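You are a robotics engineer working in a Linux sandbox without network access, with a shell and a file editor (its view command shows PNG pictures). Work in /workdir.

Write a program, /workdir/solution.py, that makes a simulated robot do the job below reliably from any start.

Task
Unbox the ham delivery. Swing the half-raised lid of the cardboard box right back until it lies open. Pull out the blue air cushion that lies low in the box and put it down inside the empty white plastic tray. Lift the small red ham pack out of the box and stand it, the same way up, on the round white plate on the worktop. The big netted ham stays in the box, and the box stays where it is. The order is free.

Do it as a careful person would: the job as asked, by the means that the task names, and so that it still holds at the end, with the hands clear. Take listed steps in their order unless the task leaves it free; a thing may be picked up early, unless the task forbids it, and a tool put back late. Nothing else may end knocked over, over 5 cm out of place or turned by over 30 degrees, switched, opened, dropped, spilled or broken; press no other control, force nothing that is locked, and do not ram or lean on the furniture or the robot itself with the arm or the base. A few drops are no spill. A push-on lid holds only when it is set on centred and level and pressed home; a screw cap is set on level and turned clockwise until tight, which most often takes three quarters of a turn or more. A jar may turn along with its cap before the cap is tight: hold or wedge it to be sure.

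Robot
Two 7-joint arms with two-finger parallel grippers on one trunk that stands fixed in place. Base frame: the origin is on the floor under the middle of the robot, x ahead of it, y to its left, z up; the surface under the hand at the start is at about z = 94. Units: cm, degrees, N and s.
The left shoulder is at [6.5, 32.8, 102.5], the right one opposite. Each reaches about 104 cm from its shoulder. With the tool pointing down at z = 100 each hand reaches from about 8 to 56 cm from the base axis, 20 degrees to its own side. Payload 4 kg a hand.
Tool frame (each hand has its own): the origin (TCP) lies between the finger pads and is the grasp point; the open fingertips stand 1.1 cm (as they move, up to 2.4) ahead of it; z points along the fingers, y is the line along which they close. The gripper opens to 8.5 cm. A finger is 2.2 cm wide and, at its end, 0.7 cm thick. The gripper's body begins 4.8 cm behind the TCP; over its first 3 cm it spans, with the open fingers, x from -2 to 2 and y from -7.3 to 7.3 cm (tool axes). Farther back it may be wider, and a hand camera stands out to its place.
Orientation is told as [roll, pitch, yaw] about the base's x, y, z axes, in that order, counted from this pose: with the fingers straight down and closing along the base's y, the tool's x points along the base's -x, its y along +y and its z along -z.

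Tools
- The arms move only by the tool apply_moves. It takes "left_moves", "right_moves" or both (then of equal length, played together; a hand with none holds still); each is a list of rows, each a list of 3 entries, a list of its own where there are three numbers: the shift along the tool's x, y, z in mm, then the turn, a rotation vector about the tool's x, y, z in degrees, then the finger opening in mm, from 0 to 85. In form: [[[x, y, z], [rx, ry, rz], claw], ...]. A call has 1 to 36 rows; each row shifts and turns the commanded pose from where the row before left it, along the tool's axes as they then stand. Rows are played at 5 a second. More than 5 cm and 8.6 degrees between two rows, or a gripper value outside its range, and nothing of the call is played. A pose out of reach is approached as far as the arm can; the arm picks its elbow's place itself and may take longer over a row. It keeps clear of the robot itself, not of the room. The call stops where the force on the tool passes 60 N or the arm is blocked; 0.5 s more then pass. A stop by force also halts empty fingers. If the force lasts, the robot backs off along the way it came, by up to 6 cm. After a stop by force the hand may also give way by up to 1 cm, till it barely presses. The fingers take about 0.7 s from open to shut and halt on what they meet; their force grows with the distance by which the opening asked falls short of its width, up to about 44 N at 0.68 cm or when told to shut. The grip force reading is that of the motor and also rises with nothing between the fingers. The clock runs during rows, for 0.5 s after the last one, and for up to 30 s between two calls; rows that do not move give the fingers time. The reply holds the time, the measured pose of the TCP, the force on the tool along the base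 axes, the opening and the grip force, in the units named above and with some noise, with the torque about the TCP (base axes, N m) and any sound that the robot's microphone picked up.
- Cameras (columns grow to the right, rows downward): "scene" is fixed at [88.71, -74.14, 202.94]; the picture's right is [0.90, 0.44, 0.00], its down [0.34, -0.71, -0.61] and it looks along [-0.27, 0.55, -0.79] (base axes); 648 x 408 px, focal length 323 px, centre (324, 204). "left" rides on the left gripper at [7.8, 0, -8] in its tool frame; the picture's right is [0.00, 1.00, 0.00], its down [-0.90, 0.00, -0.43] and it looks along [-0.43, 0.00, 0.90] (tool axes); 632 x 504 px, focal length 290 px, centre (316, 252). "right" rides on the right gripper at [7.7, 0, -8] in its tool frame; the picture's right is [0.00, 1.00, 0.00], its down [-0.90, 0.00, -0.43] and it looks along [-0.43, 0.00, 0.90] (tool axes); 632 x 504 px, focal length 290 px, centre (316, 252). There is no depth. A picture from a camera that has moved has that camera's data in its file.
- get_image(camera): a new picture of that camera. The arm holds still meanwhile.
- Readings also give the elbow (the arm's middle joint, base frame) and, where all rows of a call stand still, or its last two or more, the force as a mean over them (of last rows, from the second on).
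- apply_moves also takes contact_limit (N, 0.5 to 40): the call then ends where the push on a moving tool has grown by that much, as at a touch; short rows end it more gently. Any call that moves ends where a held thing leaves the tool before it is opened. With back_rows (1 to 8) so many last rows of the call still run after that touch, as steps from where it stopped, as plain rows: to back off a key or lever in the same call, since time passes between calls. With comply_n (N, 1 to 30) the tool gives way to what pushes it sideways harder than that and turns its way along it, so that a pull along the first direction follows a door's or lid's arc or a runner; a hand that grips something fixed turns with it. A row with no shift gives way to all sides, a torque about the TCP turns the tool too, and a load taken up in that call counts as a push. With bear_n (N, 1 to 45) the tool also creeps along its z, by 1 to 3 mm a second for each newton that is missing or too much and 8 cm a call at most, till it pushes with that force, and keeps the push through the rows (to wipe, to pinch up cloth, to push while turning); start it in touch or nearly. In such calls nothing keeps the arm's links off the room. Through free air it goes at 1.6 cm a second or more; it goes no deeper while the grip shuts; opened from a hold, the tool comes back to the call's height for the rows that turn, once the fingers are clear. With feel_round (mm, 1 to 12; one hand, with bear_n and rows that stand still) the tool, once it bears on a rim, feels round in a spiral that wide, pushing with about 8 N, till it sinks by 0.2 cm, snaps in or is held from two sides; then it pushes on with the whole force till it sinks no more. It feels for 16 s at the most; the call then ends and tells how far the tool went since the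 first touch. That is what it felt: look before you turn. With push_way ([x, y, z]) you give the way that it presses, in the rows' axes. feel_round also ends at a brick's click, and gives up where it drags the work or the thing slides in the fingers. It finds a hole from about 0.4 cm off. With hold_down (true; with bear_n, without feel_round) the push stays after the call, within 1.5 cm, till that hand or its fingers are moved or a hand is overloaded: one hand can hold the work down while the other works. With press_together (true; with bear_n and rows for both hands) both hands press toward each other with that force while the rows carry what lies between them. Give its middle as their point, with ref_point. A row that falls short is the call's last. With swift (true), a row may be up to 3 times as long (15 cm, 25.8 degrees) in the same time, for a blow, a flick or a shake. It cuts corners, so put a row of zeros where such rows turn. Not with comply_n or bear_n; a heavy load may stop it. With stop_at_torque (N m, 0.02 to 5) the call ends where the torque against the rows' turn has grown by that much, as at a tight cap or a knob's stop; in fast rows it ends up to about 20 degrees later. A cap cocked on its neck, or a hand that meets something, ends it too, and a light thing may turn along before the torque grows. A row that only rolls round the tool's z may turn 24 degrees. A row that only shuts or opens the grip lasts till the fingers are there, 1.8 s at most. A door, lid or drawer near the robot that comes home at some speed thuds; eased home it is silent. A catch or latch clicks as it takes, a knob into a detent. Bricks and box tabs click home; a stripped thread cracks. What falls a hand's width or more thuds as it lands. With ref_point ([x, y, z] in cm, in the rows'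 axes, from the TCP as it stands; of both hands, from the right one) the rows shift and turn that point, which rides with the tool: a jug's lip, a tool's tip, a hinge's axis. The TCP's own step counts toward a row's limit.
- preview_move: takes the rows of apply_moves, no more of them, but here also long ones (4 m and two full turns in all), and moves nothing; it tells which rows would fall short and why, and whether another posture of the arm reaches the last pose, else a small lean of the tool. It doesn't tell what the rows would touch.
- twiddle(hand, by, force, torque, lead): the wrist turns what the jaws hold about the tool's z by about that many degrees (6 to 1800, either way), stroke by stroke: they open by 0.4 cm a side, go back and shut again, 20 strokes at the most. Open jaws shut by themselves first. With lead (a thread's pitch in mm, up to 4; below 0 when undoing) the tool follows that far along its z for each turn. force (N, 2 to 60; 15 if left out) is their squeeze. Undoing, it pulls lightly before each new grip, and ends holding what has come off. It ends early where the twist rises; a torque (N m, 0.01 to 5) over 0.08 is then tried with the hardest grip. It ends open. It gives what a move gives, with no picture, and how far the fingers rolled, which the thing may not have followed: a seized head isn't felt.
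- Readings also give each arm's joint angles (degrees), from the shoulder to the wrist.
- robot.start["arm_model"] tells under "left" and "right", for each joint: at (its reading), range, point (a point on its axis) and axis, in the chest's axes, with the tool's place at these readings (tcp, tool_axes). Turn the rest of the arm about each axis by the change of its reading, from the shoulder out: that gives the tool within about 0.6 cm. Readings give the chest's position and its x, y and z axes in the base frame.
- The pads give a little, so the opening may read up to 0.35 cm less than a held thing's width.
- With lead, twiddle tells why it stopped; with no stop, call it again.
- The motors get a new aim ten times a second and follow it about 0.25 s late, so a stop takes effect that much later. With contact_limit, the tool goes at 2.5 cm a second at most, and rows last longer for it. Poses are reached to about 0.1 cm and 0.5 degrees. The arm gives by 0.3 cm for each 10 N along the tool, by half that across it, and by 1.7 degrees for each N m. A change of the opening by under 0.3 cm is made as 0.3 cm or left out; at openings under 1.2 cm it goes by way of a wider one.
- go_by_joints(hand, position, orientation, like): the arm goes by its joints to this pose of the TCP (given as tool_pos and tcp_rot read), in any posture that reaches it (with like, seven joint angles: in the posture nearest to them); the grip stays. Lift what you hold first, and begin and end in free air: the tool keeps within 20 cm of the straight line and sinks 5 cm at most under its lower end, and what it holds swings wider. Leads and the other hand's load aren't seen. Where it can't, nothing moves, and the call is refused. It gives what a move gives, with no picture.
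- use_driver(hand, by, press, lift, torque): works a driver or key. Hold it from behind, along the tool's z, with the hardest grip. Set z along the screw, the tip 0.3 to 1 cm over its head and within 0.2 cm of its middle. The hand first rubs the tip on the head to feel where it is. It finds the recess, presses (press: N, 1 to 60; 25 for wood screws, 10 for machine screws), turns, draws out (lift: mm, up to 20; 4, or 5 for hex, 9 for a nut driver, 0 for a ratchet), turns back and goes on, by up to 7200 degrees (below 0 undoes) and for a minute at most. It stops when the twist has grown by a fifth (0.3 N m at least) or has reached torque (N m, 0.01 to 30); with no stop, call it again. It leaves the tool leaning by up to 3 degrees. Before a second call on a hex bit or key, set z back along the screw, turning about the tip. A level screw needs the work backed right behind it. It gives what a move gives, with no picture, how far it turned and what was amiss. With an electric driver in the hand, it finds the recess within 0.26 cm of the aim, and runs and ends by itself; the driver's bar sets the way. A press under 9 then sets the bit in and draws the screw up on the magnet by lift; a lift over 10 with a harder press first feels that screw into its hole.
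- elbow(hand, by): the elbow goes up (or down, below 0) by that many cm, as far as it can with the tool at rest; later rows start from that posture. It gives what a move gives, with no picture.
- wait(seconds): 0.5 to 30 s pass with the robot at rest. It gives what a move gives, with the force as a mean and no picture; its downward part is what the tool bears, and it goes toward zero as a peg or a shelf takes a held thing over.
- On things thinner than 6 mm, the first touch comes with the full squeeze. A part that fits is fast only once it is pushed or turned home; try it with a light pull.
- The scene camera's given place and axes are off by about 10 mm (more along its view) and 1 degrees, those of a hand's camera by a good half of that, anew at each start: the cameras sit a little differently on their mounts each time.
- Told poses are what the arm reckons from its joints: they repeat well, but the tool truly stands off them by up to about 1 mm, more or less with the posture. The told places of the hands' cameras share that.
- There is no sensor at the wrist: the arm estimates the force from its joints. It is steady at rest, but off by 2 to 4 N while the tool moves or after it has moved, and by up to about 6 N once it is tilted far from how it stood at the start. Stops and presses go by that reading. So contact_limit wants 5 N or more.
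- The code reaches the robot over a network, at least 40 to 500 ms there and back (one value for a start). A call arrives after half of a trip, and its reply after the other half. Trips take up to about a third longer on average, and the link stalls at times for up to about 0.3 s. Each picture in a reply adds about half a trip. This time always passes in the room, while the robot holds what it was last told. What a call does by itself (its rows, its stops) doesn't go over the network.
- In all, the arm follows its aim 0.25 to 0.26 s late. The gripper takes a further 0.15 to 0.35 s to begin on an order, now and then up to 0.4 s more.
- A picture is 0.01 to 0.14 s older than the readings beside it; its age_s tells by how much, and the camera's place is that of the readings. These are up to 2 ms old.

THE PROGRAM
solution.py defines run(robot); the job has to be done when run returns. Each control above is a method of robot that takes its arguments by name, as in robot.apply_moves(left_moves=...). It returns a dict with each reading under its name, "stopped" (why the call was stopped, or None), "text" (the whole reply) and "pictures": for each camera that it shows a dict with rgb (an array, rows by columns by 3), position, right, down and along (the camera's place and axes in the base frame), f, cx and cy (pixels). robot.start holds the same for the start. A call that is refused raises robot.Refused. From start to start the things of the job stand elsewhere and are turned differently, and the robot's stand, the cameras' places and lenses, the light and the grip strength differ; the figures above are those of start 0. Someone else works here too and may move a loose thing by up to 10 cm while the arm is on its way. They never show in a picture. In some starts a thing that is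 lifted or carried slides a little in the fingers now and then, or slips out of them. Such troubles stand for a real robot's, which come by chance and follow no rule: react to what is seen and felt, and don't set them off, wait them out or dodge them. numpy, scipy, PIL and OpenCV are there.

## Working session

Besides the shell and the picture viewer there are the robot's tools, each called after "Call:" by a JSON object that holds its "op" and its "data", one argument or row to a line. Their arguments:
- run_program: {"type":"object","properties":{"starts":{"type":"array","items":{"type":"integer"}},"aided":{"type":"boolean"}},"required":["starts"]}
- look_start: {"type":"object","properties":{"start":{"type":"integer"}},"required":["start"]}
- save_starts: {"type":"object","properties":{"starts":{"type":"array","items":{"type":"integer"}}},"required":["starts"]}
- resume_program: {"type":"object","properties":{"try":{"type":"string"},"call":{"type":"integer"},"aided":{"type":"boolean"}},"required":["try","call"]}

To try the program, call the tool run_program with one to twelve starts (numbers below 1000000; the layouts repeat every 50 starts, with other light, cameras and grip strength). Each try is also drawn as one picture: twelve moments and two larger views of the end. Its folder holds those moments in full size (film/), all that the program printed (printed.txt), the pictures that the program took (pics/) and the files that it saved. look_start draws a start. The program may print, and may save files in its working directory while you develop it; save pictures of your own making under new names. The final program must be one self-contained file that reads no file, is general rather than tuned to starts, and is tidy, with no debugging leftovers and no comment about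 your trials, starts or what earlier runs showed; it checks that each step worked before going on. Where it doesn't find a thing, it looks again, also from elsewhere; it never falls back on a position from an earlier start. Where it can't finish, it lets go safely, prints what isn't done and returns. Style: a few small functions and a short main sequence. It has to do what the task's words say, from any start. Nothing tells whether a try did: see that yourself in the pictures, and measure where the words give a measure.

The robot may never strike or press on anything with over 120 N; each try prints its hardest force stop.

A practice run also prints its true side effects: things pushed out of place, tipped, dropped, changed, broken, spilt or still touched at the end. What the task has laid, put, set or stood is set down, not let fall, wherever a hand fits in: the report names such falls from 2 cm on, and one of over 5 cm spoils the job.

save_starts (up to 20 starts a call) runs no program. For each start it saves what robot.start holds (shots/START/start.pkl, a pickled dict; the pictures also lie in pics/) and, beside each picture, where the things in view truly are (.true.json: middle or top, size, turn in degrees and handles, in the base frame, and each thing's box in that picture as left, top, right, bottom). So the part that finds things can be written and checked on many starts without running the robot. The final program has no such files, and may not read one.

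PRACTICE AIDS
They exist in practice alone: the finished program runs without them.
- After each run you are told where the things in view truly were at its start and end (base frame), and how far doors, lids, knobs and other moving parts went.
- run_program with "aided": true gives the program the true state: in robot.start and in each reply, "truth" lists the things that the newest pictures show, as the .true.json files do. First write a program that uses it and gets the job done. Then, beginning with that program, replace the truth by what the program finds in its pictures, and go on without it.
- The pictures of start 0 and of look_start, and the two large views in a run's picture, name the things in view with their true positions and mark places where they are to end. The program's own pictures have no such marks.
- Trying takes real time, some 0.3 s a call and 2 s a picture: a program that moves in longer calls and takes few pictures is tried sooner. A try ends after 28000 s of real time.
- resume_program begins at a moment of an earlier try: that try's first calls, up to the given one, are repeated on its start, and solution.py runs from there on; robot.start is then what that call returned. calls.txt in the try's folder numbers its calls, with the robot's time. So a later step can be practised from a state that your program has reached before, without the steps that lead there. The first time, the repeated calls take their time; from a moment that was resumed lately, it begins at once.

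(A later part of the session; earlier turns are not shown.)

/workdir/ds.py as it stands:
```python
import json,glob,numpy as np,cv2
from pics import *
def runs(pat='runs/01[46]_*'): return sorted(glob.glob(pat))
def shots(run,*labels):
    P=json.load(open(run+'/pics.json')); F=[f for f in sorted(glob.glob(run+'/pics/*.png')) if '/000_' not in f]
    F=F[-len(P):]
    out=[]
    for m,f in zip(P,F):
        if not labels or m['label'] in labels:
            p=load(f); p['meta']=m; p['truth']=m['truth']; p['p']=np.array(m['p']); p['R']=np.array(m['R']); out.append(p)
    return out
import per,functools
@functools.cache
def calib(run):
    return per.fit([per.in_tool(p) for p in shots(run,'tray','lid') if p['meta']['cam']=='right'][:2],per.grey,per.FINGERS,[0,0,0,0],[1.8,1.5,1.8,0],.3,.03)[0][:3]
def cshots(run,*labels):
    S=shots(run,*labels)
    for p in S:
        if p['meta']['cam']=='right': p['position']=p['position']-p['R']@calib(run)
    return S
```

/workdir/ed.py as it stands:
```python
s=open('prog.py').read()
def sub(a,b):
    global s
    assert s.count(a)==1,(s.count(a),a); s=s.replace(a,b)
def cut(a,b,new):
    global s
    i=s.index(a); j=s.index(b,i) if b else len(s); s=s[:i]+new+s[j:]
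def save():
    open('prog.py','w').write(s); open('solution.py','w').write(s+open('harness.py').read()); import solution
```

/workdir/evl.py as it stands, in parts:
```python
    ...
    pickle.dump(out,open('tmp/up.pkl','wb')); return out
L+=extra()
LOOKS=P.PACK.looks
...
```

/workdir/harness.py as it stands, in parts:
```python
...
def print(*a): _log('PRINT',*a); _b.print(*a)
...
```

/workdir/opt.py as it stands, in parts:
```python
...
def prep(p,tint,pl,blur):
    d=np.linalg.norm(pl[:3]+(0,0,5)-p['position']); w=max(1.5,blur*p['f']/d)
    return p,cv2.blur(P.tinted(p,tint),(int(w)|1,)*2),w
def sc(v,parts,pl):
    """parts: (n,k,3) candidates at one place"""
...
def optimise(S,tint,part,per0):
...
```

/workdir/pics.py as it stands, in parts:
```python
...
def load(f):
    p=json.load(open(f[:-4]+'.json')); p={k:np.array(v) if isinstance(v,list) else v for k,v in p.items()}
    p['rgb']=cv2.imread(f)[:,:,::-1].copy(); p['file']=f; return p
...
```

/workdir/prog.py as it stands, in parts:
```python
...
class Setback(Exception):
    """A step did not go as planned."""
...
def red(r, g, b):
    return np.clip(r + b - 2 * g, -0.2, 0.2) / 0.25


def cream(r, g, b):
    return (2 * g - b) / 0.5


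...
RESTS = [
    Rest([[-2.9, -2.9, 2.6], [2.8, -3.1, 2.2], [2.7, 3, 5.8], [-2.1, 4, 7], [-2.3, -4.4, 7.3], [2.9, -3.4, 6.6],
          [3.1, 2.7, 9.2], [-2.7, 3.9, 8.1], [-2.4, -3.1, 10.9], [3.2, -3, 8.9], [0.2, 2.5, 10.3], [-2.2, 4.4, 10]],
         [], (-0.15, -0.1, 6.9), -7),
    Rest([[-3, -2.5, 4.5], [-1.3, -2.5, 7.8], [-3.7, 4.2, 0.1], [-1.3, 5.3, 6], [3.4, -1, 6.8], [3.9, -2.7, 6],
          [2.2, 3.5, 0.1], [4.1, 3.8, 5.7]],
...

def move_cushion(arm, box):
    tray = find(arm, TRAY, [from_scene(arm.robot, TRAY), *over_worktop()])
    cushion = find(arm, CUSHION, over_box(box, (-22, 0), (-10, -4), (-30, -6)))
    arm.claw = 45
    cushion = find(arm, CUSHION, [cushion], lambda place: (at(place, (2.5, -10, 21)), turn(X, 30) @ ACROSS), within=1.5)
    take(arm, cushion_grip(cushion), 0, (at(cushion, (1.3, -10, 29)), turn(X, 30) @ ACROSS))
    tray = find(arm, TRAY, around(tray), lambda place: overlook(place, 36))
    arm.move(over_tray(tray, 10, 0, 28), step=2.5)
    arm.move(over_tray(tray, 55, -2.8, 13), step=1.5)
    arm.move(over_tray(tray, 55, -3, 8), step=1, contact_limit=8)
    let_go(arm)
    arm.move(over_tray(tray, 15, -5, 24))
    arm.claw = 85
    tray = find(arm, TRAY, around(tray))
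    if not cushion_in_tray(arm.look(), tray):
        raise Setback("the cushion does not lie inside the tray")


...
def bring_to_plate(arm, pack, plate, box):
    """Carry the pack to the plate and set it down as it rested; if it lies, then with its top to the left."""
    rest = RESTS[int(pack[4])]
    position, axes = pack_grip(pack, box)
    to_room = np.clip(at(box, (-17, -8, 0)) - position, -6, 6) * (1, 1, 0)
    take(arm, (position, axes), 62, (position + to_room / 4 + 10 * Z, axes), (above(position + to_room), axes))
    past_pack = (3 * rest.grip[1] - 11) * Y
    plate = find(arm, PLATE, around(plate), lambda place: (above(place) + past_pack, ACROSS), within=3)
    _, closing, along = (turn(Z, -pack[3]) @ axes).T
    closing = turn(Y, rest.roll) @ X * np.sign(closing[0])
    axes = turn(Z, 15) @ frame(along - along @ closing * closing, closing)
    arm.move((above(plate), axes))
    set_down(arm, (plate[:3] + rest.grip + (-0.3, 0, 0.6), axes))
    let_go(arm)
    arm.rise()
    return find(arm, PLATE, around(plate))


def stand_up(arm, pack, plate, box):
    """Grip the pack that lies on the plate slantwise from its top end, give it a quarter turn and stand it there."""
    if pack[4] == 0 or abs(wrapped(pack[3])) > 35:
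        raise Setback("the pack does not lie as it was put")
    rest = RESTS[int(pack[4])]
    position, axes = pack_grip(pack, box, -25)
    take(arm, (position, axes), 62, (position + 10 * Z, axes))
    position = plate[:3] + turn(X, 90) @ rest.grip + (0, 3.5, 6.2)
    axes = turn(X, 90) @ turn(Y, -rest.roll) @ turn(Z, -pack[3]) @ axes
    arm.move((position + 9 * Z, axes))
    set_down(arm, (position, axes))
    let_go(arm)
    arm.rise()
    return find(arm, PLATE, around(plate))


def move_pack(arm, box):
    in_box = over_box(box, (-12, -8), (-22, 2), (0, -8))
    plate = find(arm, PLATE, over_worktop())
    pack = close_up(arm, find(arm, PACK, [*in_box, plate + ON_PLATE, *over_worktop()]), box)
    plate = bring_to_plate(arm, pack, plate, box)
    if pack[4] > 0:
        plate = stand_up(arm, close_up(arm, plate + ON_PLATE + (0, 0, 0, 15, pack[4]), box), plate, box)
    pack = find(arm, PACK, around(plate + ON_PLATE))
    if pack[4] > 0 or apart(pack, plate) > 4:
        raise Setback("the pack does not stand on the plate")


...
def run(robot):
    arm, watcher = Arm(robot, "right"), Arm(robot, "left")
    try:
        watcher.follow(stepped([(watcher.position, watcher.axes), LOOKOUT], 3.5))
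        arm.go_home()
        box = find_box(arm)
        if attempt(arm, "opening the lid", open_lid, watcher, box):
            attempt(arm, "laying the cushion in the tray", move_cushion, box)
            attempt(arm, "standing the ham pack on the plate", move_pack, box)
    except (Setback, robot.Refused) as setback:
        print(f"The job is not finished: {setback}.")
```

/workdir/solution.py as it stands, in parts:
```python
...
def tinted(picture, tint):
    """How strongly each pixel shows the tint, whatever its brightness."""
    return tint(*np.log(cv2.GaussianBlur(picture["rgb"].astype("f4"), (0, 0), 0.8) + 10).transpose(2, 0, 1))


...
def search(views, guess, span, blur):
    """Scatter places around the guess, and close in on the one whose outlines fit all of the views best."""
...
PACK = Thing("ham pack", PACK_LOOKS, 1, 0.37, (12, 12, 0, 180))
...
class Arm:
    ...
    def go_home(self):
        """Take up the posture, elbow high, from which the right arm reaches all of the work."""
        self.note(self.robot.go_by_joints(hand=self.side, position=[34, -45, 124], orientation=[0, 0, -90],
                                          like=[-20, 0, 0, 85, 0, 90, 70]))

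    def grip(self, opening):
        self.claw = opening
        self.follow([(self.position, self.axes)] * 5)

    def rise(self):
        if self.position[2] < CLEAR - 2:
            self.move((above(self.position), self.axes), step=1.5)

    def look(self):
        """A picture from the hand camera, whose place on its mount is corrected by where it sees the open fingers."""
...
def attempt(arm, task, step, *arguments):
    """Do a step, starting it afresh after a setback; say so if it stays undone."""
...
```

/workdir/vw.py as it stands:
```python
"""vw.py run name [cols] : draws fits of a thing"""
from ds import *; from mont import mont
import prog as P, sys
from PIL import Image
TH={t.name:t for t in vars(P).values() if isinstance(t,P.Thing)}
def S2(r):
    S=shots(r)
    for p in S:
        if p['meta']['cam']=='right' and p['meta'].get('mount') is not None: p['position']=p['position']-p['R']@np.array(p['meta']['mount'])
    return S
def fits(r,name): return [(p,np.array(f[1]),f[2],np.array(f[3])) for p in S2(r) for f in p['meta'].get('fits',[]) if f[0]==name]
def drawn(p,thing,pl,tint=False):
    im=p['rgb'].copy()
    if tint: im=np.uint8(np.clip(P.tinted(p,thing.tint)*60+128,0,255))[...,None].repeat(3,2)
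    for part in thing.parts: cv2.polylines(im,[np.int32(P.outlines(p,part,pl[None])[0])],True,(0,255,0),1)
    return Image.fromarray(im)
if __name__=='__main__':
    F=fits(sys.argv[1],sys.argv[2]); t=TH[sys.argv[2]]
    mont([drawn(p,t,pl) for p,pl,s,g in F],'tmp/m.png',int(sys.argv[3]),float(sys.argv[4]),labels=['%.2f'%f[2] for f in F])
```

View /workdir/tmp/m.png

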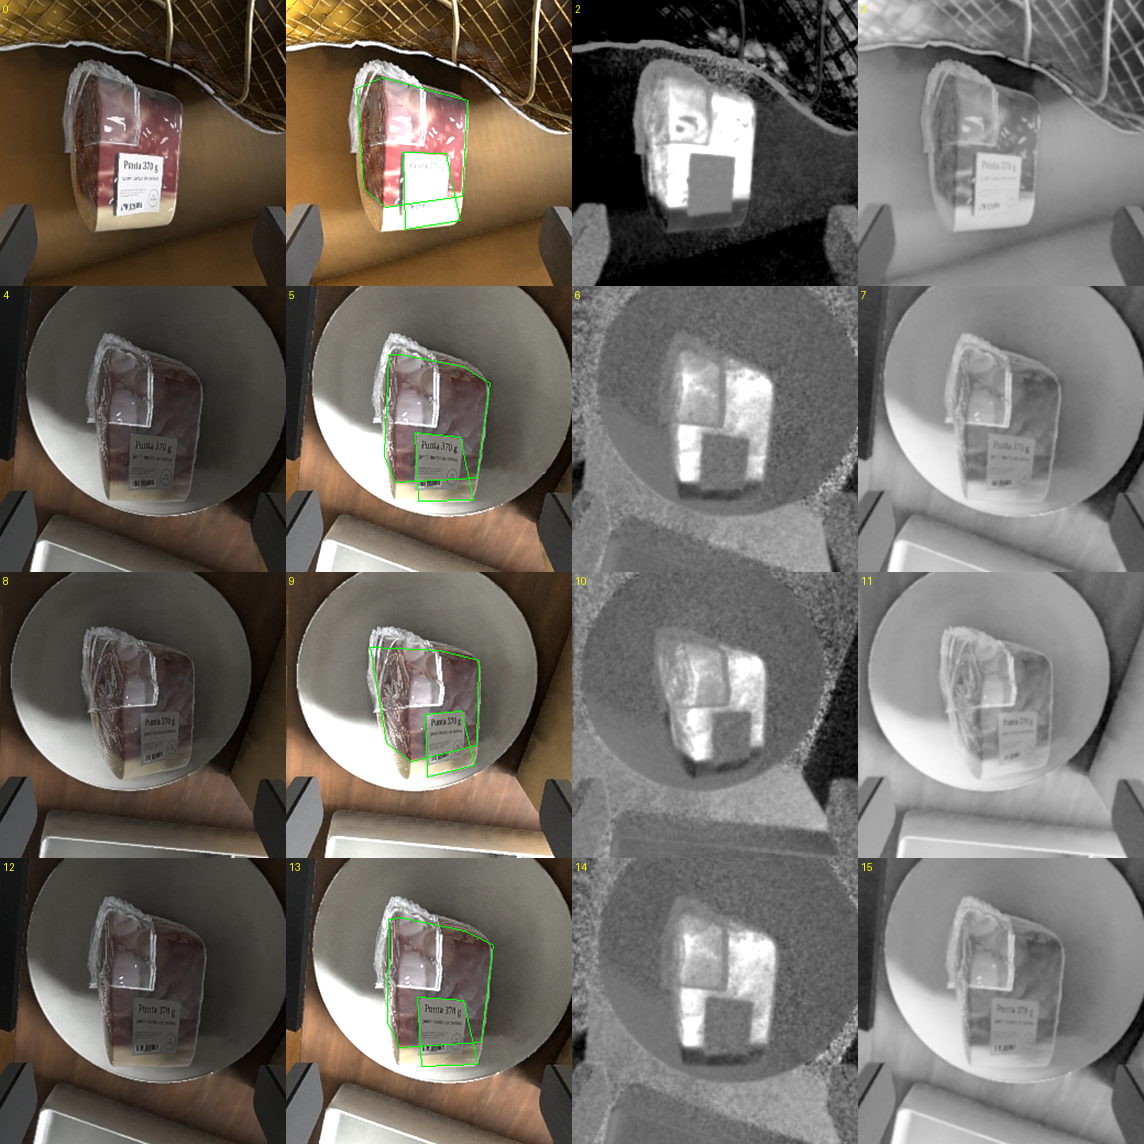

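```bash
cd /workdir && cat neg.py; cat > y4.py <<'EOF'
from opt import *
import vw
K=('rgb','position','right','down','along','f','cx','cy')
ex=[]
S=S2('runs/047_start218')
for i in (7,14,15,22,23,24,30,32): ex.append((dict((k,S[i][k]) for k in K),np.array([37.85,-20.6,94.6,14.5,1]),'shade %d'%i,'047_start218',None))
for i in (2,4): ex.append((dict((k,S[i][k]) for k in K),np.array([69.9,-17.6,94.4,-16.6,1]),'box %d'%i,'047_start218',None))
pickle.dump(ex,open('tmp/ex.pkl','wb'))
S1=[l for l in L if l[1][4]==1]+ex
notred=lambda r,g,b:-P.red(r,g,b)
both=lambda r,g,b:P.cream(r,g,b)-P.red(r,g,b)
for name,t,init in (('notred',notred,P.RESTS[1].pale),('both',both,P.RESTS[1].pale),('red',P.red,P.RESTS[1].meat)):
    part,m,per=optimise(S1,t,init,0)
    each=[sc(prep(p,t,pl,.3),part[None],pl)[0][0] for p,pl,*_ in S1]
    print(name,part.tolist(),round(float(m),2),round(float(per)),np.percentile(each,[0,10,50]).round(2),np.round(each[-10:],2),flush=True)
EOF
time python y4.py
```

```text
from vw import *
from multiprocessing import Pool
import pickle
def one(r):
    cv2.setNumThreads(1)
    S=S2(r); known={}; out=[]
    for i,p in enumerate(S):
        for n,pl,s,g in p['meta'].get('fits',[]):
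            if n in TH and n!='fingers' and p['meta']['cam']!='scene' and s>.1:
                t=TH[n] if n!='box' else P.BOX; look=t.looks[0]; pl=np.array(pl[:4])
                out.append((n,'pos',s,np.mean([P.contrast(p,P.tinted(p,k),v,pl[None],.3*t.blur)[0] for k,v in look.items()]),r,i)); known.setdefault(n,[]).append(pl)
    rng=np.random.default_rng(0)
    for i,p in enumerate(S):
        if p['meta']['cam']!='right' or p['along'][2]>-.7 or p['position'][2]<120: continue
        c=p['position']+p['along']*(94-p['position'][2])/p['along'][2]+[*rng.uniform(-12,12,2),0]
        for n in('tray','plate','cushion','ham pack'):
            t=TH[n]; K=known.get(n,[])+(known.get('tray',[]) if n=='cushion' else [])
            if n=='ham pack' and rng.random()<.5: continue
            if all(np.abs(k[:2]-c[:2]).max()>t.span[0]+3 for k in K):
                pl,s=P.fit([p],t,np.array([*c[:2],94.4 if n in('cushion','ham pack') else 94,0,0])); out.append((n,'neg',pl,s,r,i))
    return out
if __name__=='__main__':
    R=[r for r in sorted(glob.glob('runs/030_*')) if r[-3:]!='155' and 'tray' in open(r+'/log.txt').read() and 'ham pack' in open(r+'/log.txt').read()]
    with Pool(2) as pool: O=sum(pool.map(one,R,1),[])
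    pickle.dump(O,open('tmp/neg.pkl','wb'))
    for n in TH:
        po=[o[2:4] for o in O if o[:2]==(n,'pos')]; ne=[o[3] for o in O if o[:2]==(n,'neg')]
        if po: print(n,len(po),'old/new',np.percentile(po,[0,5,50],0).T.round(2).tolist(),'neg',len(ne),np.percentile(ne,[50,90,100]).round(2) if ne else '')
notred [[-0.5, -4.6, 6.8], [-0.0, 1.0, 7.4], [3.1, -4.8, 5.6], [2.8, 0.5, 6.6]] 0.32 134 [0.14 0.24 0.31] [0.34 0.3  0.31 0.3  0.28 0.33 0.32 0.33 0.28 0.31]
both [[-1.7, -4.8, 6.6], [0.2, 0.9, 7.3], [3.8, -4.8, 5.6], [2.6, 0.7, 6.8]] 0.59 151 [0.24 0.45 0.6 ] [0.45 0.56 0.5  0.56 0.54 0.45 0.55 0.5  0.65 0.78]
red [[-2.9, -2.5, 4.0], [-1.6, -2.4, 8.0], [-3.7, 4.1, 0.2], [-1.4, 5.3, 6.1], [3.3, -0.9, 7.0], [3.9, -2.7, 6.0], [0.1, 4.5, 0.6], [4.1, 3.8, 5.6]] 0.43 236 [0.33 0.34 0.44] [0.43 0.34 0.36 0.34 0.33 0.41 0.33 0.43 0.38 0.5 ]
real	0m35.840s
user	0m33.866s
sys	0m1.913s
```

```bash
cd /workdir && cp tmp/evl.pkl tmp/evl_old.pkl && cat > y5.py <<'EOF'
from opt import *
ex=pickle.load(open('tmp/ex.pkl','rb'))
for w in (0,0.5,1,1.5):
  t=lambda r,g,b:P.cream(r,g,b)-w*P.red(r,g,b)
  for k in (1,2,3,4):
    S1=[l for l in L+ex if l[1][4]==k]
    part=np.array(P.RESTS[k].pale,float)
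    e=np.array([sc(prep(p,t,pl,.4),part[None],pl)[0][0] for p,pl,*_ in S1]); pl=np.array([l[1][0]<50 for l in S1])
    r=np.array([sc(prep(p,P.red,q,.4),np.array(P.RESTS[k].meat,float)[None],q)[0][0] for p,q,*_ in S1])
    print(w,k,'plate',np.percentile(e[pl],[0,10,50]).round(2),'box',np.percentile(e[~pl],[0,10,50]).round(2),'| red',np.percentile(r[pl],[0,10,50]).round(2),np.percentile(r[~pl],[0,10,50]).round(2))
EOF
python y5.py
```

```text
0 1 plate [0.19 0.24 0.5 ] box [0.51 0.56 0.67] | red [0.37 0.39 0.44] [0.45 0.49 0.55]
0 2 plate [0.34 0.42 0.51] box [0.6  0.64 0.71] | red [0.48 0.49 0.56] [0.41 0.54 0.62]
0 3 plate [0.28 0.37 0.51] box [0.44 0.48 0.63] | red [0.33 0.47 0.53] [0.34 0.47 0.58]
0 4 plate [0.4  0.45 0.55] box [0.27 0.51 0.61] | red [0.43 0.43 0.48] [0.4  0.44 0.54]
0.5 1 plate [0.32 0.34 0.59] box [0.5  0.57 0.7 ] | red [0.37 0.39 0.44] [0.45 0.49 0.55]
0.5 2 plate [0.48 0.52 0.64] box [0.61 0.63 0.72] | red [0.48 0.49 0.56] [0.41 0.54 0.62]
0.5 3 plate [0.35 0.44 0.59] box [0.44 0.51 0.66] | red [0.33 0.47 0.53] [0.34 0.47 0.58]
0.5 4 plate [0.48 0.53 0.61] box [0.28 0.53 0.62] | red [0.43 0.43 0.48] [0.4  0.44 0.54]
1 1 plate [0.39 0.44 0.64] box [0.48 0.56 0.72] | red [0.37 0.39 0.44] [0.45 0.49 0.55]
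1 2 plate [0.54 0.65 0.72] box [0.6  0.61 0.7 ] | red [0.48 0.49 0.56] [0.41 0.54 0.62]
1 3 plate [0.4  0.51 0.66] box [0.42 0.51 0.66] | red [0.33 0.47 0.53] [0.34 0.47 0.58]
1 4 plate [0.53 0.59 0.66] box [0.29 0.51 0.64] | red [0.43 0.43 0.48] [0.4  0.44 0.54]
1.5 1 plate [0.45 0.52 0.67] box [0.47 0.56 0.74] | red [0.37 0.39 0.44] [0.45 0.49 0.55]
1.5 2 plate [0.59 0.71 0.79] box [0.58 0.59 0.69] | red [0.48 0.49 0.56] [0.41 0.54 0.62]
1.5 3 plate [0.45 0.56 0.71] box [0.41 0.51 0.65] | red [0.33 0.47 0.53] [0.34 0.47 0.58]
1.5 4 plate [0.57 0.63 0.69] box [0.29 0.48 0.63] | red [0.43 0.43 0.48] [0.4  0.44 0.54]
```

```bash
cd /workdir && cat > x17.py <<'EOF'
from ed import *
sub('''    return (2 * g - b) / 0.5
''','''    return (2 * g - b) / 0.5 - red(r, g, b)
''')
save()
EOF
python x17.py; sed -i 's/^L+=extra()$/L+=extra()+pickle.load(open("tmp\/ex.pkl","rb"))/' evl.py; nproc; (python evl.py > tmp/evl.out 2>&1; python neg.py > tmp/neg.out 2>&1; cat tmp/evl.out tmp/neg.out)
```

```text
2
Still running in the background as job /tmp/bash_jobs.1000/d3e0c4df0432 (pid 9363).
```

```bash
cd /workdir && cat tmp/evl.out tmp/neg.out; cat > y6.py <<'EOF'
from evl import *
R=pickle.load(open('tmp/evl.pkl','rb'))
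rows=[]
for i,l in enumerate(L):
    S=np.array([r[1] for r in R[i]]); k=int(l[1][4]); rows.append((S[k]-np.delete(S,k).max(),l[3],k,l[2],S.round(2)))
for r in sorted(rows,key=lambda r:r[0])[:30]: print('%.2f'%r[0],*r[1:])
EOF
python y6.py
```

```text
0 188 own [0.37 0.48 0.58] others med [0.58 0.29 0.35 0.35 0.34] wrong [188   0   0   0   0] margin [0.   0.05 0.12 0.21] flip 0 err mean [-0.  -0.1 -0. ] p90 [0.4 0.5 2.5] max [ 0.8  1.  84.4]
1 47 own [0.41 0.47 0.6 ] others med [0.44 0.6  0.34 0.36 0.32] wrong [ 0 47  0  0  0] margin [0.06 0.08 0.12 0.15] flip 0 err mean [-0.  -0.   0.1] p90 [0.2 0.2 1.5] max [0.4 0.4 2.8]
2 38 own [0.56 0.63 0.71] others med [0.3  0.27 0.71 0.4  0.34] wrong [ 0  0 38  0  0] margin [0.21 0.27 0.29 0.31] flip 0 err mean [ 0.   0.  -0.2] p90 [0.3 0.3 1.5] max [0.5 0.4 3.8]
3 56 own [0.44 0.55 0.67] others med [0.44 0.41 0.37 0.67 0.36] wrong [ 0  0  0 56  0] margin [0.11 0.14 0.19 0.22] flip 0 err mean [-0.  -0.1  0.1] p90 [0.3 0.4 2.7] max [0.7 0.6 5.8]
4 31 own [0.44 0.52 0.63] others med [0.37 0.3  0.35 0.36 0.63] wrong [ 0  0  0  0 31] margin [0.07 0.15 0.17 0.21] flip 0 err mean [-0.  -0.   0.5] p90 [0.3 0.3 4.4] max [0.7 0.4 9.3]
box 12 old/new [[0.38, 0.38, 0.43], [0.42, 0.45, 0.55]] neg 0 
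open lid 11 old/new [[0.26, 0.26, 0.29], [0.09, 0.1, 0.34]] neg 0 
tray 33 old/new [[0.37, 0.39, 0.63], [0.4, 0.43, 0.88]] neg 85 [0.3  0.45 0.56]
plate 27 old/new [[0.42, 0.44, 0.47], [0.6, 0.61, 0.68]] neg 84 [0.3  0.35 0.61]
cushion 22 old/new [[0.43, 0.43, 0.48], [0.63, 0.65, 0.67]] neg 47 [0.1  0.16 0.33]
ham pack 33 old/new [[0.37, 0.37, 0.41], [0.54, 0.55, 0.59]] neg 33 [0.25 0.31 0.36]
0.00 033_start203 0 U plate hover [0.37 0.24 0.25 0.25 0.37]
0.01 032_start200 0 U plate hover [0.4  0.23 0.29 0.27 0.39]
0.02 033_start204 0 U plate hover [0.41 0.29 0.3  0.33 0.39]
0.02 032_start200 0 U plate hover [0.41 0.26 0.25 0.26 0.39]
0.02 033_start203 0 U plate side [0.39 0.31 0.25 0.28 0.37]
0.02 033_start204 0 U plate hover [0.39 0.36 0.29 0.35 0.33]
0.03 032_start200 0 U plate hover [0.38 0.34 0.28 0.29 0.35]
0.03 033_start204 0 U plate side [0.46 0.3  0.32 0.43 0.36]
0.04 032_start201 0 U plate side [0.49 0.29 0.33 0.45 0.38]
0.05 031_start155 0 U plate side0 [0.44 0.35 0.31 0.27 0.39]
0.05 033_start202 0 U plate hover [0.39 0.28 0.33 0.34 0.32]
0.06 023_start6 0 upbox side1 [0.45 0.29 0.31 0.39 0.33]
0.06 033_start203 0 U turned [0.49 0.27 0.43 0.33 0.3 ]
0.06 032_start200 1 L plate side [0.36 0.46 0.28 0.39 0.38]
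0.06 033_start202 0 U plate top [0.47 0.27 0.4  0.41 0.29]
0.07 024_start100 4 side0 [0.33 0.37 0.3  0.37 0.44]
0.07 032_start200 0 U plate top [0.46 0.27 0.3  0.4  0.34]
0.07 032_start200 0 U plate side [0.41 0.33 0.3  0.32 0.34]
0.08 047_start218 1 shade 7 [0.25 0.41 0.28 0.2  0.34]
0.08 033_start204 0 U plate hover [0.4  0.3  0.28 0.29 0.32]
0.08 033_start202 0 U plate side [0.48 0.4  0.34 0.37 0.33]
0.08 047_start218 1 shade 14 [0.42 0.5  0.37 0.35 0.3 ]
0.08 033_start202 0 U plate side [0.45 0.31 0.25 0.31 0.37]
0.09 033_start202 0 U plate hover [0.47 0.3  0.28 0.29 0.39]
0.09 047_start218 1 shade 22 [0.43 0.51 0.37 0.36 0.31]
0.09 033_start204 0 U plate top [0.53 0.28 0.44 0.34 0.41]
0.09 032_start200 0 U plate side [0.5  0.26 0.41 0.37 0.29]
0.09 033_start204 0 U plate side [0.55 0.29 0.35 0.46 0.36]
0.09 033_start204 0 U plate top [0.49 0.28 0.4  0.35 0.34]
0.09 047_start218 1 shade 30 [0.41 0.5  0.37 0.32 0.31]
```

```bash
cd /workdir && cat > y7.py <<'EOF'
from vw import *
from multiprocessing import Pool
def one(r):
    cv2.setNumThreads(1)
    F=fits(r,'ham pack'); out=[]
    for p,pl,s,g in (F[0],F[1],F[-1]):
        S=np.array([P.search([(p,P.tinted(p,t),parts) for t,parts in look.items()],g[:4],P.PACK.span,1)[1] for look in P.PACK.looks])
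        out.append('%.2f/%.2f'%(S[0],S[1:].max()))
    return r[5:],*out
if __name__=='__main__':
    with Pool(2) as pool:
        for o in pool.map(one,sorted(glob.glob('runs/035_*')+glob.glob('runs/036_*')+glob.glob('runs/046_*')),1): print(*o)
EOF
python y7.py; python - <<'EOF'
open('/workdir/solution.py','a').write('''
def _probe(robot):
    arm=Arm(robot,'right'); arm.grip(85); arm.rise(); arm.go_home()
    attempt(arm,'pack',move_pack,np.array([81.8,-13.7,94,0,0]))
''')
EOF
```

```text
035_start108 0.69/0.40 0.64/0.34 0.62/0.45
035_start109 0.67/0.41 0.60/0.30 0.60/0.45
035_start110 0.70/0.40 0.66/0.36 0.60/0.39
035_start112 0.66/0.42 0.56/0.32 0.59/0.35
035_start113 0.63/0.40 0.55/0.31 0.57/0.38
035_start155 0.68/0.38 0.59/0.32 0.59/0.41
035_start162 0.62/0.38 0.53/0.30 0.53/0.31
035_start163 0.64/0.42 0.58/0.34 0.56/0.35
035_start164 0.61/0.37 0.67/0.41 0.58/0.37
035_start165 0.64/0.41 0.58/0.29 0.58/0.37
035_start166 0.65/0.39 0.56/0.32 0.60/0.35
035_start167 0.60/0.37 0.54/0.30 0.52/0.36
036_start162 0.63/0.39 0.53/0.30 0.53/0.35
036_start164 0.67/0.38 0.58/0.34 0.58/0.38
036_start168 0.68/0.38 0.55/0.29 0.55/0.38
036_start169 0.67/0.42 0.61/0.29 0.58/0.36
036_start205 0.67/0.39 0.62/0.30 0.58/0.37
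036_start206 0.65/0.37 0.63/0.29 0.58/0.41
036_start207 0.68/0.40 0.56/0.32 0.60/0.42
036_start208 0.64/0.37 0.58/0.34 0.57/0.45
036_start209 0.61/0.42 0.53/0.35 0.54/0.39
036_start210 0.66/0.39 0.51/0.31 0.60/0.41
036_start211 0.67/0.38 0.65/0.29 0.57/0.33
036_start212 0.60/0.38 0.55/0.25 0.52/0.37
046_start118 0.70/0.39 0.62/0.31 0.53/0.41
046_start119 0.68/0.42 0.65/0.30 0.57/0.41
046_start168 0.68/0.38 0.56/0.28 0.54/0.43
046_start211 0.68/0.39 0.66/0.30 0.56/0.40
046_start213 0.68/0.39 0.59/0.29 0.56/0.38
046_start214 0.64/0.40 0.60/0.30 0.55/0.36
046_start215 0.65/0.40 0.67/0.30 0.59/0.35
046_start216 0.64/0.40 0.56/0.31 0.53/0.30
046_start217 0.63/0.39 0.58/0.28 0.55/0.47
046_start218 0.68/0.39 0.65/0.33 0.41/0.50
046_start219 0.66/0.43 0.60/0.34 0.58/0.46
046_start69 0.67/0.39 0.58/0.32 0.53/0.41
```

Call:
{"op": "resume_program", "data": {
  "try": "runs/046_start218",
  "call": 48
}}

```text
start 218: the program ran to its end; ended at 230 s after 44 calls; force stops 0; side effects: none; picture: runs/048_start218/film.png
truly, at the start (base frame, cm): box lid middle [81.8, -3.4, 123.2], turned to 70.6 degrees (shut 0.0, open 197.0); small ham pack middle [71.8, -23.6, 100.0], turned 90.0 degrees; side plate middle [38.1, -20.6, 95.0], turned -1.0 degrees; short air cushion middle [55.0, -13.5, 100.1]; cutlery tray middle [51.3, -47.1, 96.0], turned -2.0 degrees; far side flap middle [49.8, -8.7, 120.8], turned to 19.5 degrees (shut 0.0, open 80.0); far tuck tab middle [48.8, -15.8, 139.3], turned to 24.0 degrees (shut 0.0, open 80.0)
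truly, at the end (base frame, cm): box lid middle [81.8, 16.6, 103.6], turned to 198.2 degrees (shut 0.0, open 197.0); small ham pack middle [37.9, -20.1, 100.2], turned 99.0 degrees; side plate middle [38.1, -20.6, 95.0], turned -1.0 degrees; short air cushion middle [54.8, -44.5, 97.7]; cutlery tray middle [51.3, -47.1, 96.0], turned -2.0 degrees; far tuck tab middle [48.8, 36.8, 103.7], turned to 24.0 degrees (shut 0.0, open 80.0); far side flap middle [49.8, 18.0, 109.3], turned to 19.5 degrees (shut 0.0, open 80.0)
truly, parts that move: box lid turns from 0 (shut) to 197 (open) degrees: 70.6 at the start, 70.6 to 198.3 on the way, 198.2 at the end; far side flap turns from 0 (shut) to 80 (open) degrees: 19.5 at the start, 19.5 to 19.5 on the way, 19.5 at the end; far tuck tab turns from 0 (shut) to 80 (open) degrees: 24 at the start, 24 to 24 on the way, 24 at the end
```

```bash
cd /workdir && cat > x18.py <<'EOF'
from ed import *
sub('''        if attempt(arm, "opening the lid", open_lid, watcher, box):
            attempt(arm, "laying the cushion in the tray", move_cushion, box)
            attempt(arm, "standing the ham pack on the plate", move_pack, box)
''','''        if not attempt(arm, "opening the lid", open_lid, watcher, box):
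            raise Setback("the cushion and the ham pack are still in the box")
        attempt(arm, "laying the cushion in the tray", move_cushion, box)
        attempt(arm, "standing the ham pack on the plate", move_pack, box)
''')
sub('''    """Carry the pack to the plate and set it down as it rested; if it lies, then with its top to the left."""
''','''    """Set the pack on the plate as it rested (if it lies, with its top to the left); give the plate's place."""
''')
sub('''    """Grip the pack that lies on the plate slantwise from its top end, give it a quarter turn and stand it there."""
''','''    """Grip the lying pack slantwise, give it a quarter turn and stand it down again; give the plate's place."""
''')
sub('''def move_pack(arm, box):
''','''def move_pack(arm, box):
    """Bring the pack to the plate, stand it up there if it has toppled, and see that it stands."""
''')
sub('''def move_cushion(arm, box):
''','''def move_cushion(arm, box):
    """Pinch the cushion's near top corner, draw it out, tip it over into the tray, and see that it lies there."""
''')
save()
EOF
python x18.py && cp prog.py solution.py && cp prog.py tmp/prog_v7.py && sed -n 376,560p solution.py
```

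```text
# ---------------------------------------------------------------- the steps

def find_box(arm):
    def viewpoint(box):
        return at(box, (-40, -22.5, 32)), turn(Z, box[3] - 25) @ turn(X, 50) @ ACROSS

    return find(arm, BOX, around(from_scene(arm.robot, HALF_OPEN_BOX), 6), viewpoint, within=4)


def open_lid(arm, watcher, box):
    """Push the lid's inside round the hinge with the shut fingers until it falls back."""
    axes = turn(Z, box[3]) @ frame(np.array([0.55, 0.8, -0.3]), -Z)
    arc = [(at(box, HINGE + turn(X, -angle) @ (-16, -19, 0)), axes) for angle in range(50, 121, 10)]
    arm.claw = 0
    arm.move((at(box, (-28, -20.5, 30)), axes))
    arm.move(*arc, step=2)
    arm.move(arc[1])
    arm.claw = 85
    arm.move(overlook(at(box, (-25, -5, 0))))
    if fit([watcher.look()], OPEN_LID, box)[1] < OPEN_LID.least:
        raise Setback("the lid does not lie open")


def cushion_grip(cushion):
    return at(cushion, (2.3, -9.2, 11.1)), turn(Z, cushion[3]) @ turn(Y, 8) @ turn(X, 30) @ ACROSS


def over_tray(tray, tilt, sideways, height):
    """The pose that holds the cushion along the tray, tilted from upright towards lying."""
    axes = turn(Z, tray[3]) @ turn(Y, 5) @ turn(Z, -84) @ turn(Y, tilt + 8) @ turn(X, 30) @ ACROSS
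    return at(tray, (-5.2, sideways, height)), axes


def cushion_in_tray(picture, tray):
    is_blue = tinted(picture, blue) > 0.8
    outline = outlines(picture, TUB, tray[None, :4])[0].astype("i4")
    inside = cv2.fillConvexPoly(np.zeros(is_blue.shape, "u1"), outline, 1) > 0
    return is_blue[inside].mean() > 0.18 and is_blue[~inside].sum() < 0.1 * is_blue[inside].sum()


def move_cushion(arm, box):
    """Pinch the cushion's near top corner, draw it out, tip it over into the tray, and see that it lies there."""
    tray = find(arm, TRAY, [from_scene(arm.robot, TRAY), *over_worktop()])
    cushion = find(arm, CUSHION, over_box(box, (-22, 0), (-10, -4), (-30, -6)))
    arm.claw = 45
    cushion = find(arm, CUSHION, [cushion], lambda place: (at(place, (2.5, -10, 21)), turn(X, 30) @ ACROSS), within=1.5)
    take(arm, cushion_grip(cushion), 0, (at(cushion, (1.3, -10, 29)), turn(X, 30) @ ACROSS))
    tray = find(arm, TRAY, around(tray), lambda place: overlook(place, 36))
    arm.move(over_tray(tray, 10, 0, 28), step=2.5)
    arm.move(over_tray(tray, 55, -2.8, 13), step=1.5)
    arm.move(over_tray(tray, 55, -3, 8), step=1, contact_limit=8)
    let_go(arm)
    arm.move(over_tray(tray, 15, -5, 24))
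    arm.claw = 85
    tray = find(arm, TRAY, around(tray))
    if not cushion_in_tray(arm.look(), tray):
        raise Setback("the cushion does not lie inside the tray")


def room(pose, box):
    """How far the open hand keeps from the box's walls and from the big ham."""
    points = seen_from(box, pose[0] + HAND @ pose[1].T)
    outside = np.max(np.abs(points[:, :2]) - (31.4, 15.2), 1)
    to_wall = np.maximum(np.sign(outside[:8].mean()) * outside, points[:, 2] - 14.3)
    to_ham = 7 * (np.linalg.norm((points - (6, 3.8, 6.4)) / (24, 10.5, 6.6), axis=1) - 1)
    return min(to_wall.min(), to_ham.min())


def pack_grip(pack, box, pitch=0):
    """A grip across the pack, as near to the wanted pitch as reach and room allow."""
    rest, grips = RESTS[int(pack[4])], []
    for flip, tip, roll in itertools.product((0, 180), range(-24, 25, 4), range(-28, 29, 4)):
        axes = turn(Z, pack[3]) @ turn(Y, rest.roll + roll) @ turn(X, pitch + tip) @ turn(Z, flip) @ ACROSS
        pose, yaw = (at(pack, rest.grip), axes), wrapped(pack[3] + flip)
        if -170 < yaw < 60 and reachable(*pose):
            grips.append((min(room(pose, box), 2) - np.hypot(tip, roll) / 20 - abs(yaw) / 200, pose))
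    if not grips:
        raise Setback("the pack is out of reach")
    return max(grips, key=lambda grip: grip[0])[1]


def close_up(arm, pack, box):
    """The pack's exact place, seen from just above its grip."""
    return find(arm, PACK, [pack], lambda place: backed(pack_grip(place, box), 11), within=1)


def bring_to_plate(arm, pack, plate, box):
    """Set the pack on the plate as it rested (if it lies, with its top to the left); give the plate's place."""
    rest = RESTS[int(pack[4])]
    position, axes = pack_grip(pack, box)
    to_room = np.clip(at(box, (-17, -8, 0)) - position, -6, 6) * (1, 1, 0)
    take(arm, (position, axes), 62, (position + to_room / 4 + 10 * Z, axes), (above(position + to_room), axes))
    past_pack = (3 * rest.grip[1] - 11) * Y
    plate = find(arm, PLATE, around(plate), lambda place: (above(place) + past_pack, ACROSS), within=3)
    _, closing, along = (turn(Z, -pack[3]) @ axes).T
    closing = turn(Y, rest.roll) @ X * np.sign(closing[0])
    axes = turn(Z, 15) @ frame(along - along @ closing * closing, closing)
    arm.move((above(plate), axes))
    set_down(arm, (plate[:3] + rest.grip + (-0.3, 0, 0.6), axes))
    let_go(arm)
    arm.rise()
    return find(arm, PLATE, around(plate))


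def stand_up(arm, pack, plate, box):
    """Grip the lying pack slantwise, give it a quarter turn and stand it down again; give the plate's place."""
    if pack[4] == 0 or abs(wrapped(pack[3])) > 35:
        raise Setback("the pack does not lie as it was put")
    rest = RESTS[int(pack[4])]
    position, axes = pack_grip(pack, box, -25)
    take(arm, (position, axes), 62, (position + 10 * Z, axes))
    position = plate[:3] + turn(X, 90) @ rest.grip + (0, 3.5, 6.2)
    axes = turn(X, 90) @ turn(Y, -rest.roll) @ turn(Z, -pack[3]) @ axes
    arm.move((position + 9 * Z, axes))
    set_down(arm, (position, axes))
    let_go(arm)
    arm.rise()
    return find(arm, PLATE, around(plate))


def move_pack(arm, box):
    """Bring the pack to the plate, stand it up there if it has toppled, and see that it stands."""
    in_box = over_box(box, (-12, -8), (-22, 2), (0, -8))
    plate = find(arm, PLATE, over_worktop())
    pack = close_up(arm, find(arm, PACK, [*in_box, plate + ON_PLATE, *over_worktop()]), box)
    plate = bring_to_plate(arm, pack, plate, box)
    if pack[4] > 0:
        plate = stand_up(arm, close_up(arm, plate + ON_PLATE + (0, 0, 0, 15, pack[4]), box), plate, box)
    pack = find(arm, PACK, around(plate + ON_PLATE))
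    if pack[4] > 0 or apart(pack, plate) > 4:
        raise Setback("the pack does not stand on the plate")


def back_off(arm):
    """Put back whatever is still held, and get the open hand clear."""
    with suppress(Setback):
        if arm.holding and np.linalg.norm(arm.position - arm.taken_at[0]) > 1:
            arm.rise()
            arm.move((above(arm.taken_at[0]), arm.taken_at[1]), step=2.5)
            set_down(arm, arm.taken_at)
    with suppress(Setback):
        let_go(arm)
    arm.rise()
    arm.grip(85)
    arm.go_home()


def attempt(arm, task, step, *arguments):
    """Do a step, starting it afresh after a setback; say so if it stays undone."""
    for _ in range(5):
        try:
            step(arm, *arguments)
            return True
        except (Setback, arm.robot.Refused) as setback:
            reason = setback
            back_off(arm)
    print(f"Not done: {task} ({reason}).")
    return False


def run(robot):
    arm, watcher = Arm(robot, "right"), Arm(robot, "left")
    try:
        watcher.follow(stepped([(watcher.position, watcher.axes), LOOKOUT], 3.5))
        arm.go_home()
        box = find_box(arm)
        if not attempt(arm, "opening the lid", open_lid, watcher, box):
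            raise Setback("the cushion and the ham pack are still in the box")
        attempt(arm, "laying the cushion in the tray", move_cushion, box)
        attempt(arm, "standing the ham pack on the plate", move_pack, box)
    except (Setback, robot.Refused) as setback:
        print(f"The job is not finished: {setback}.")
```

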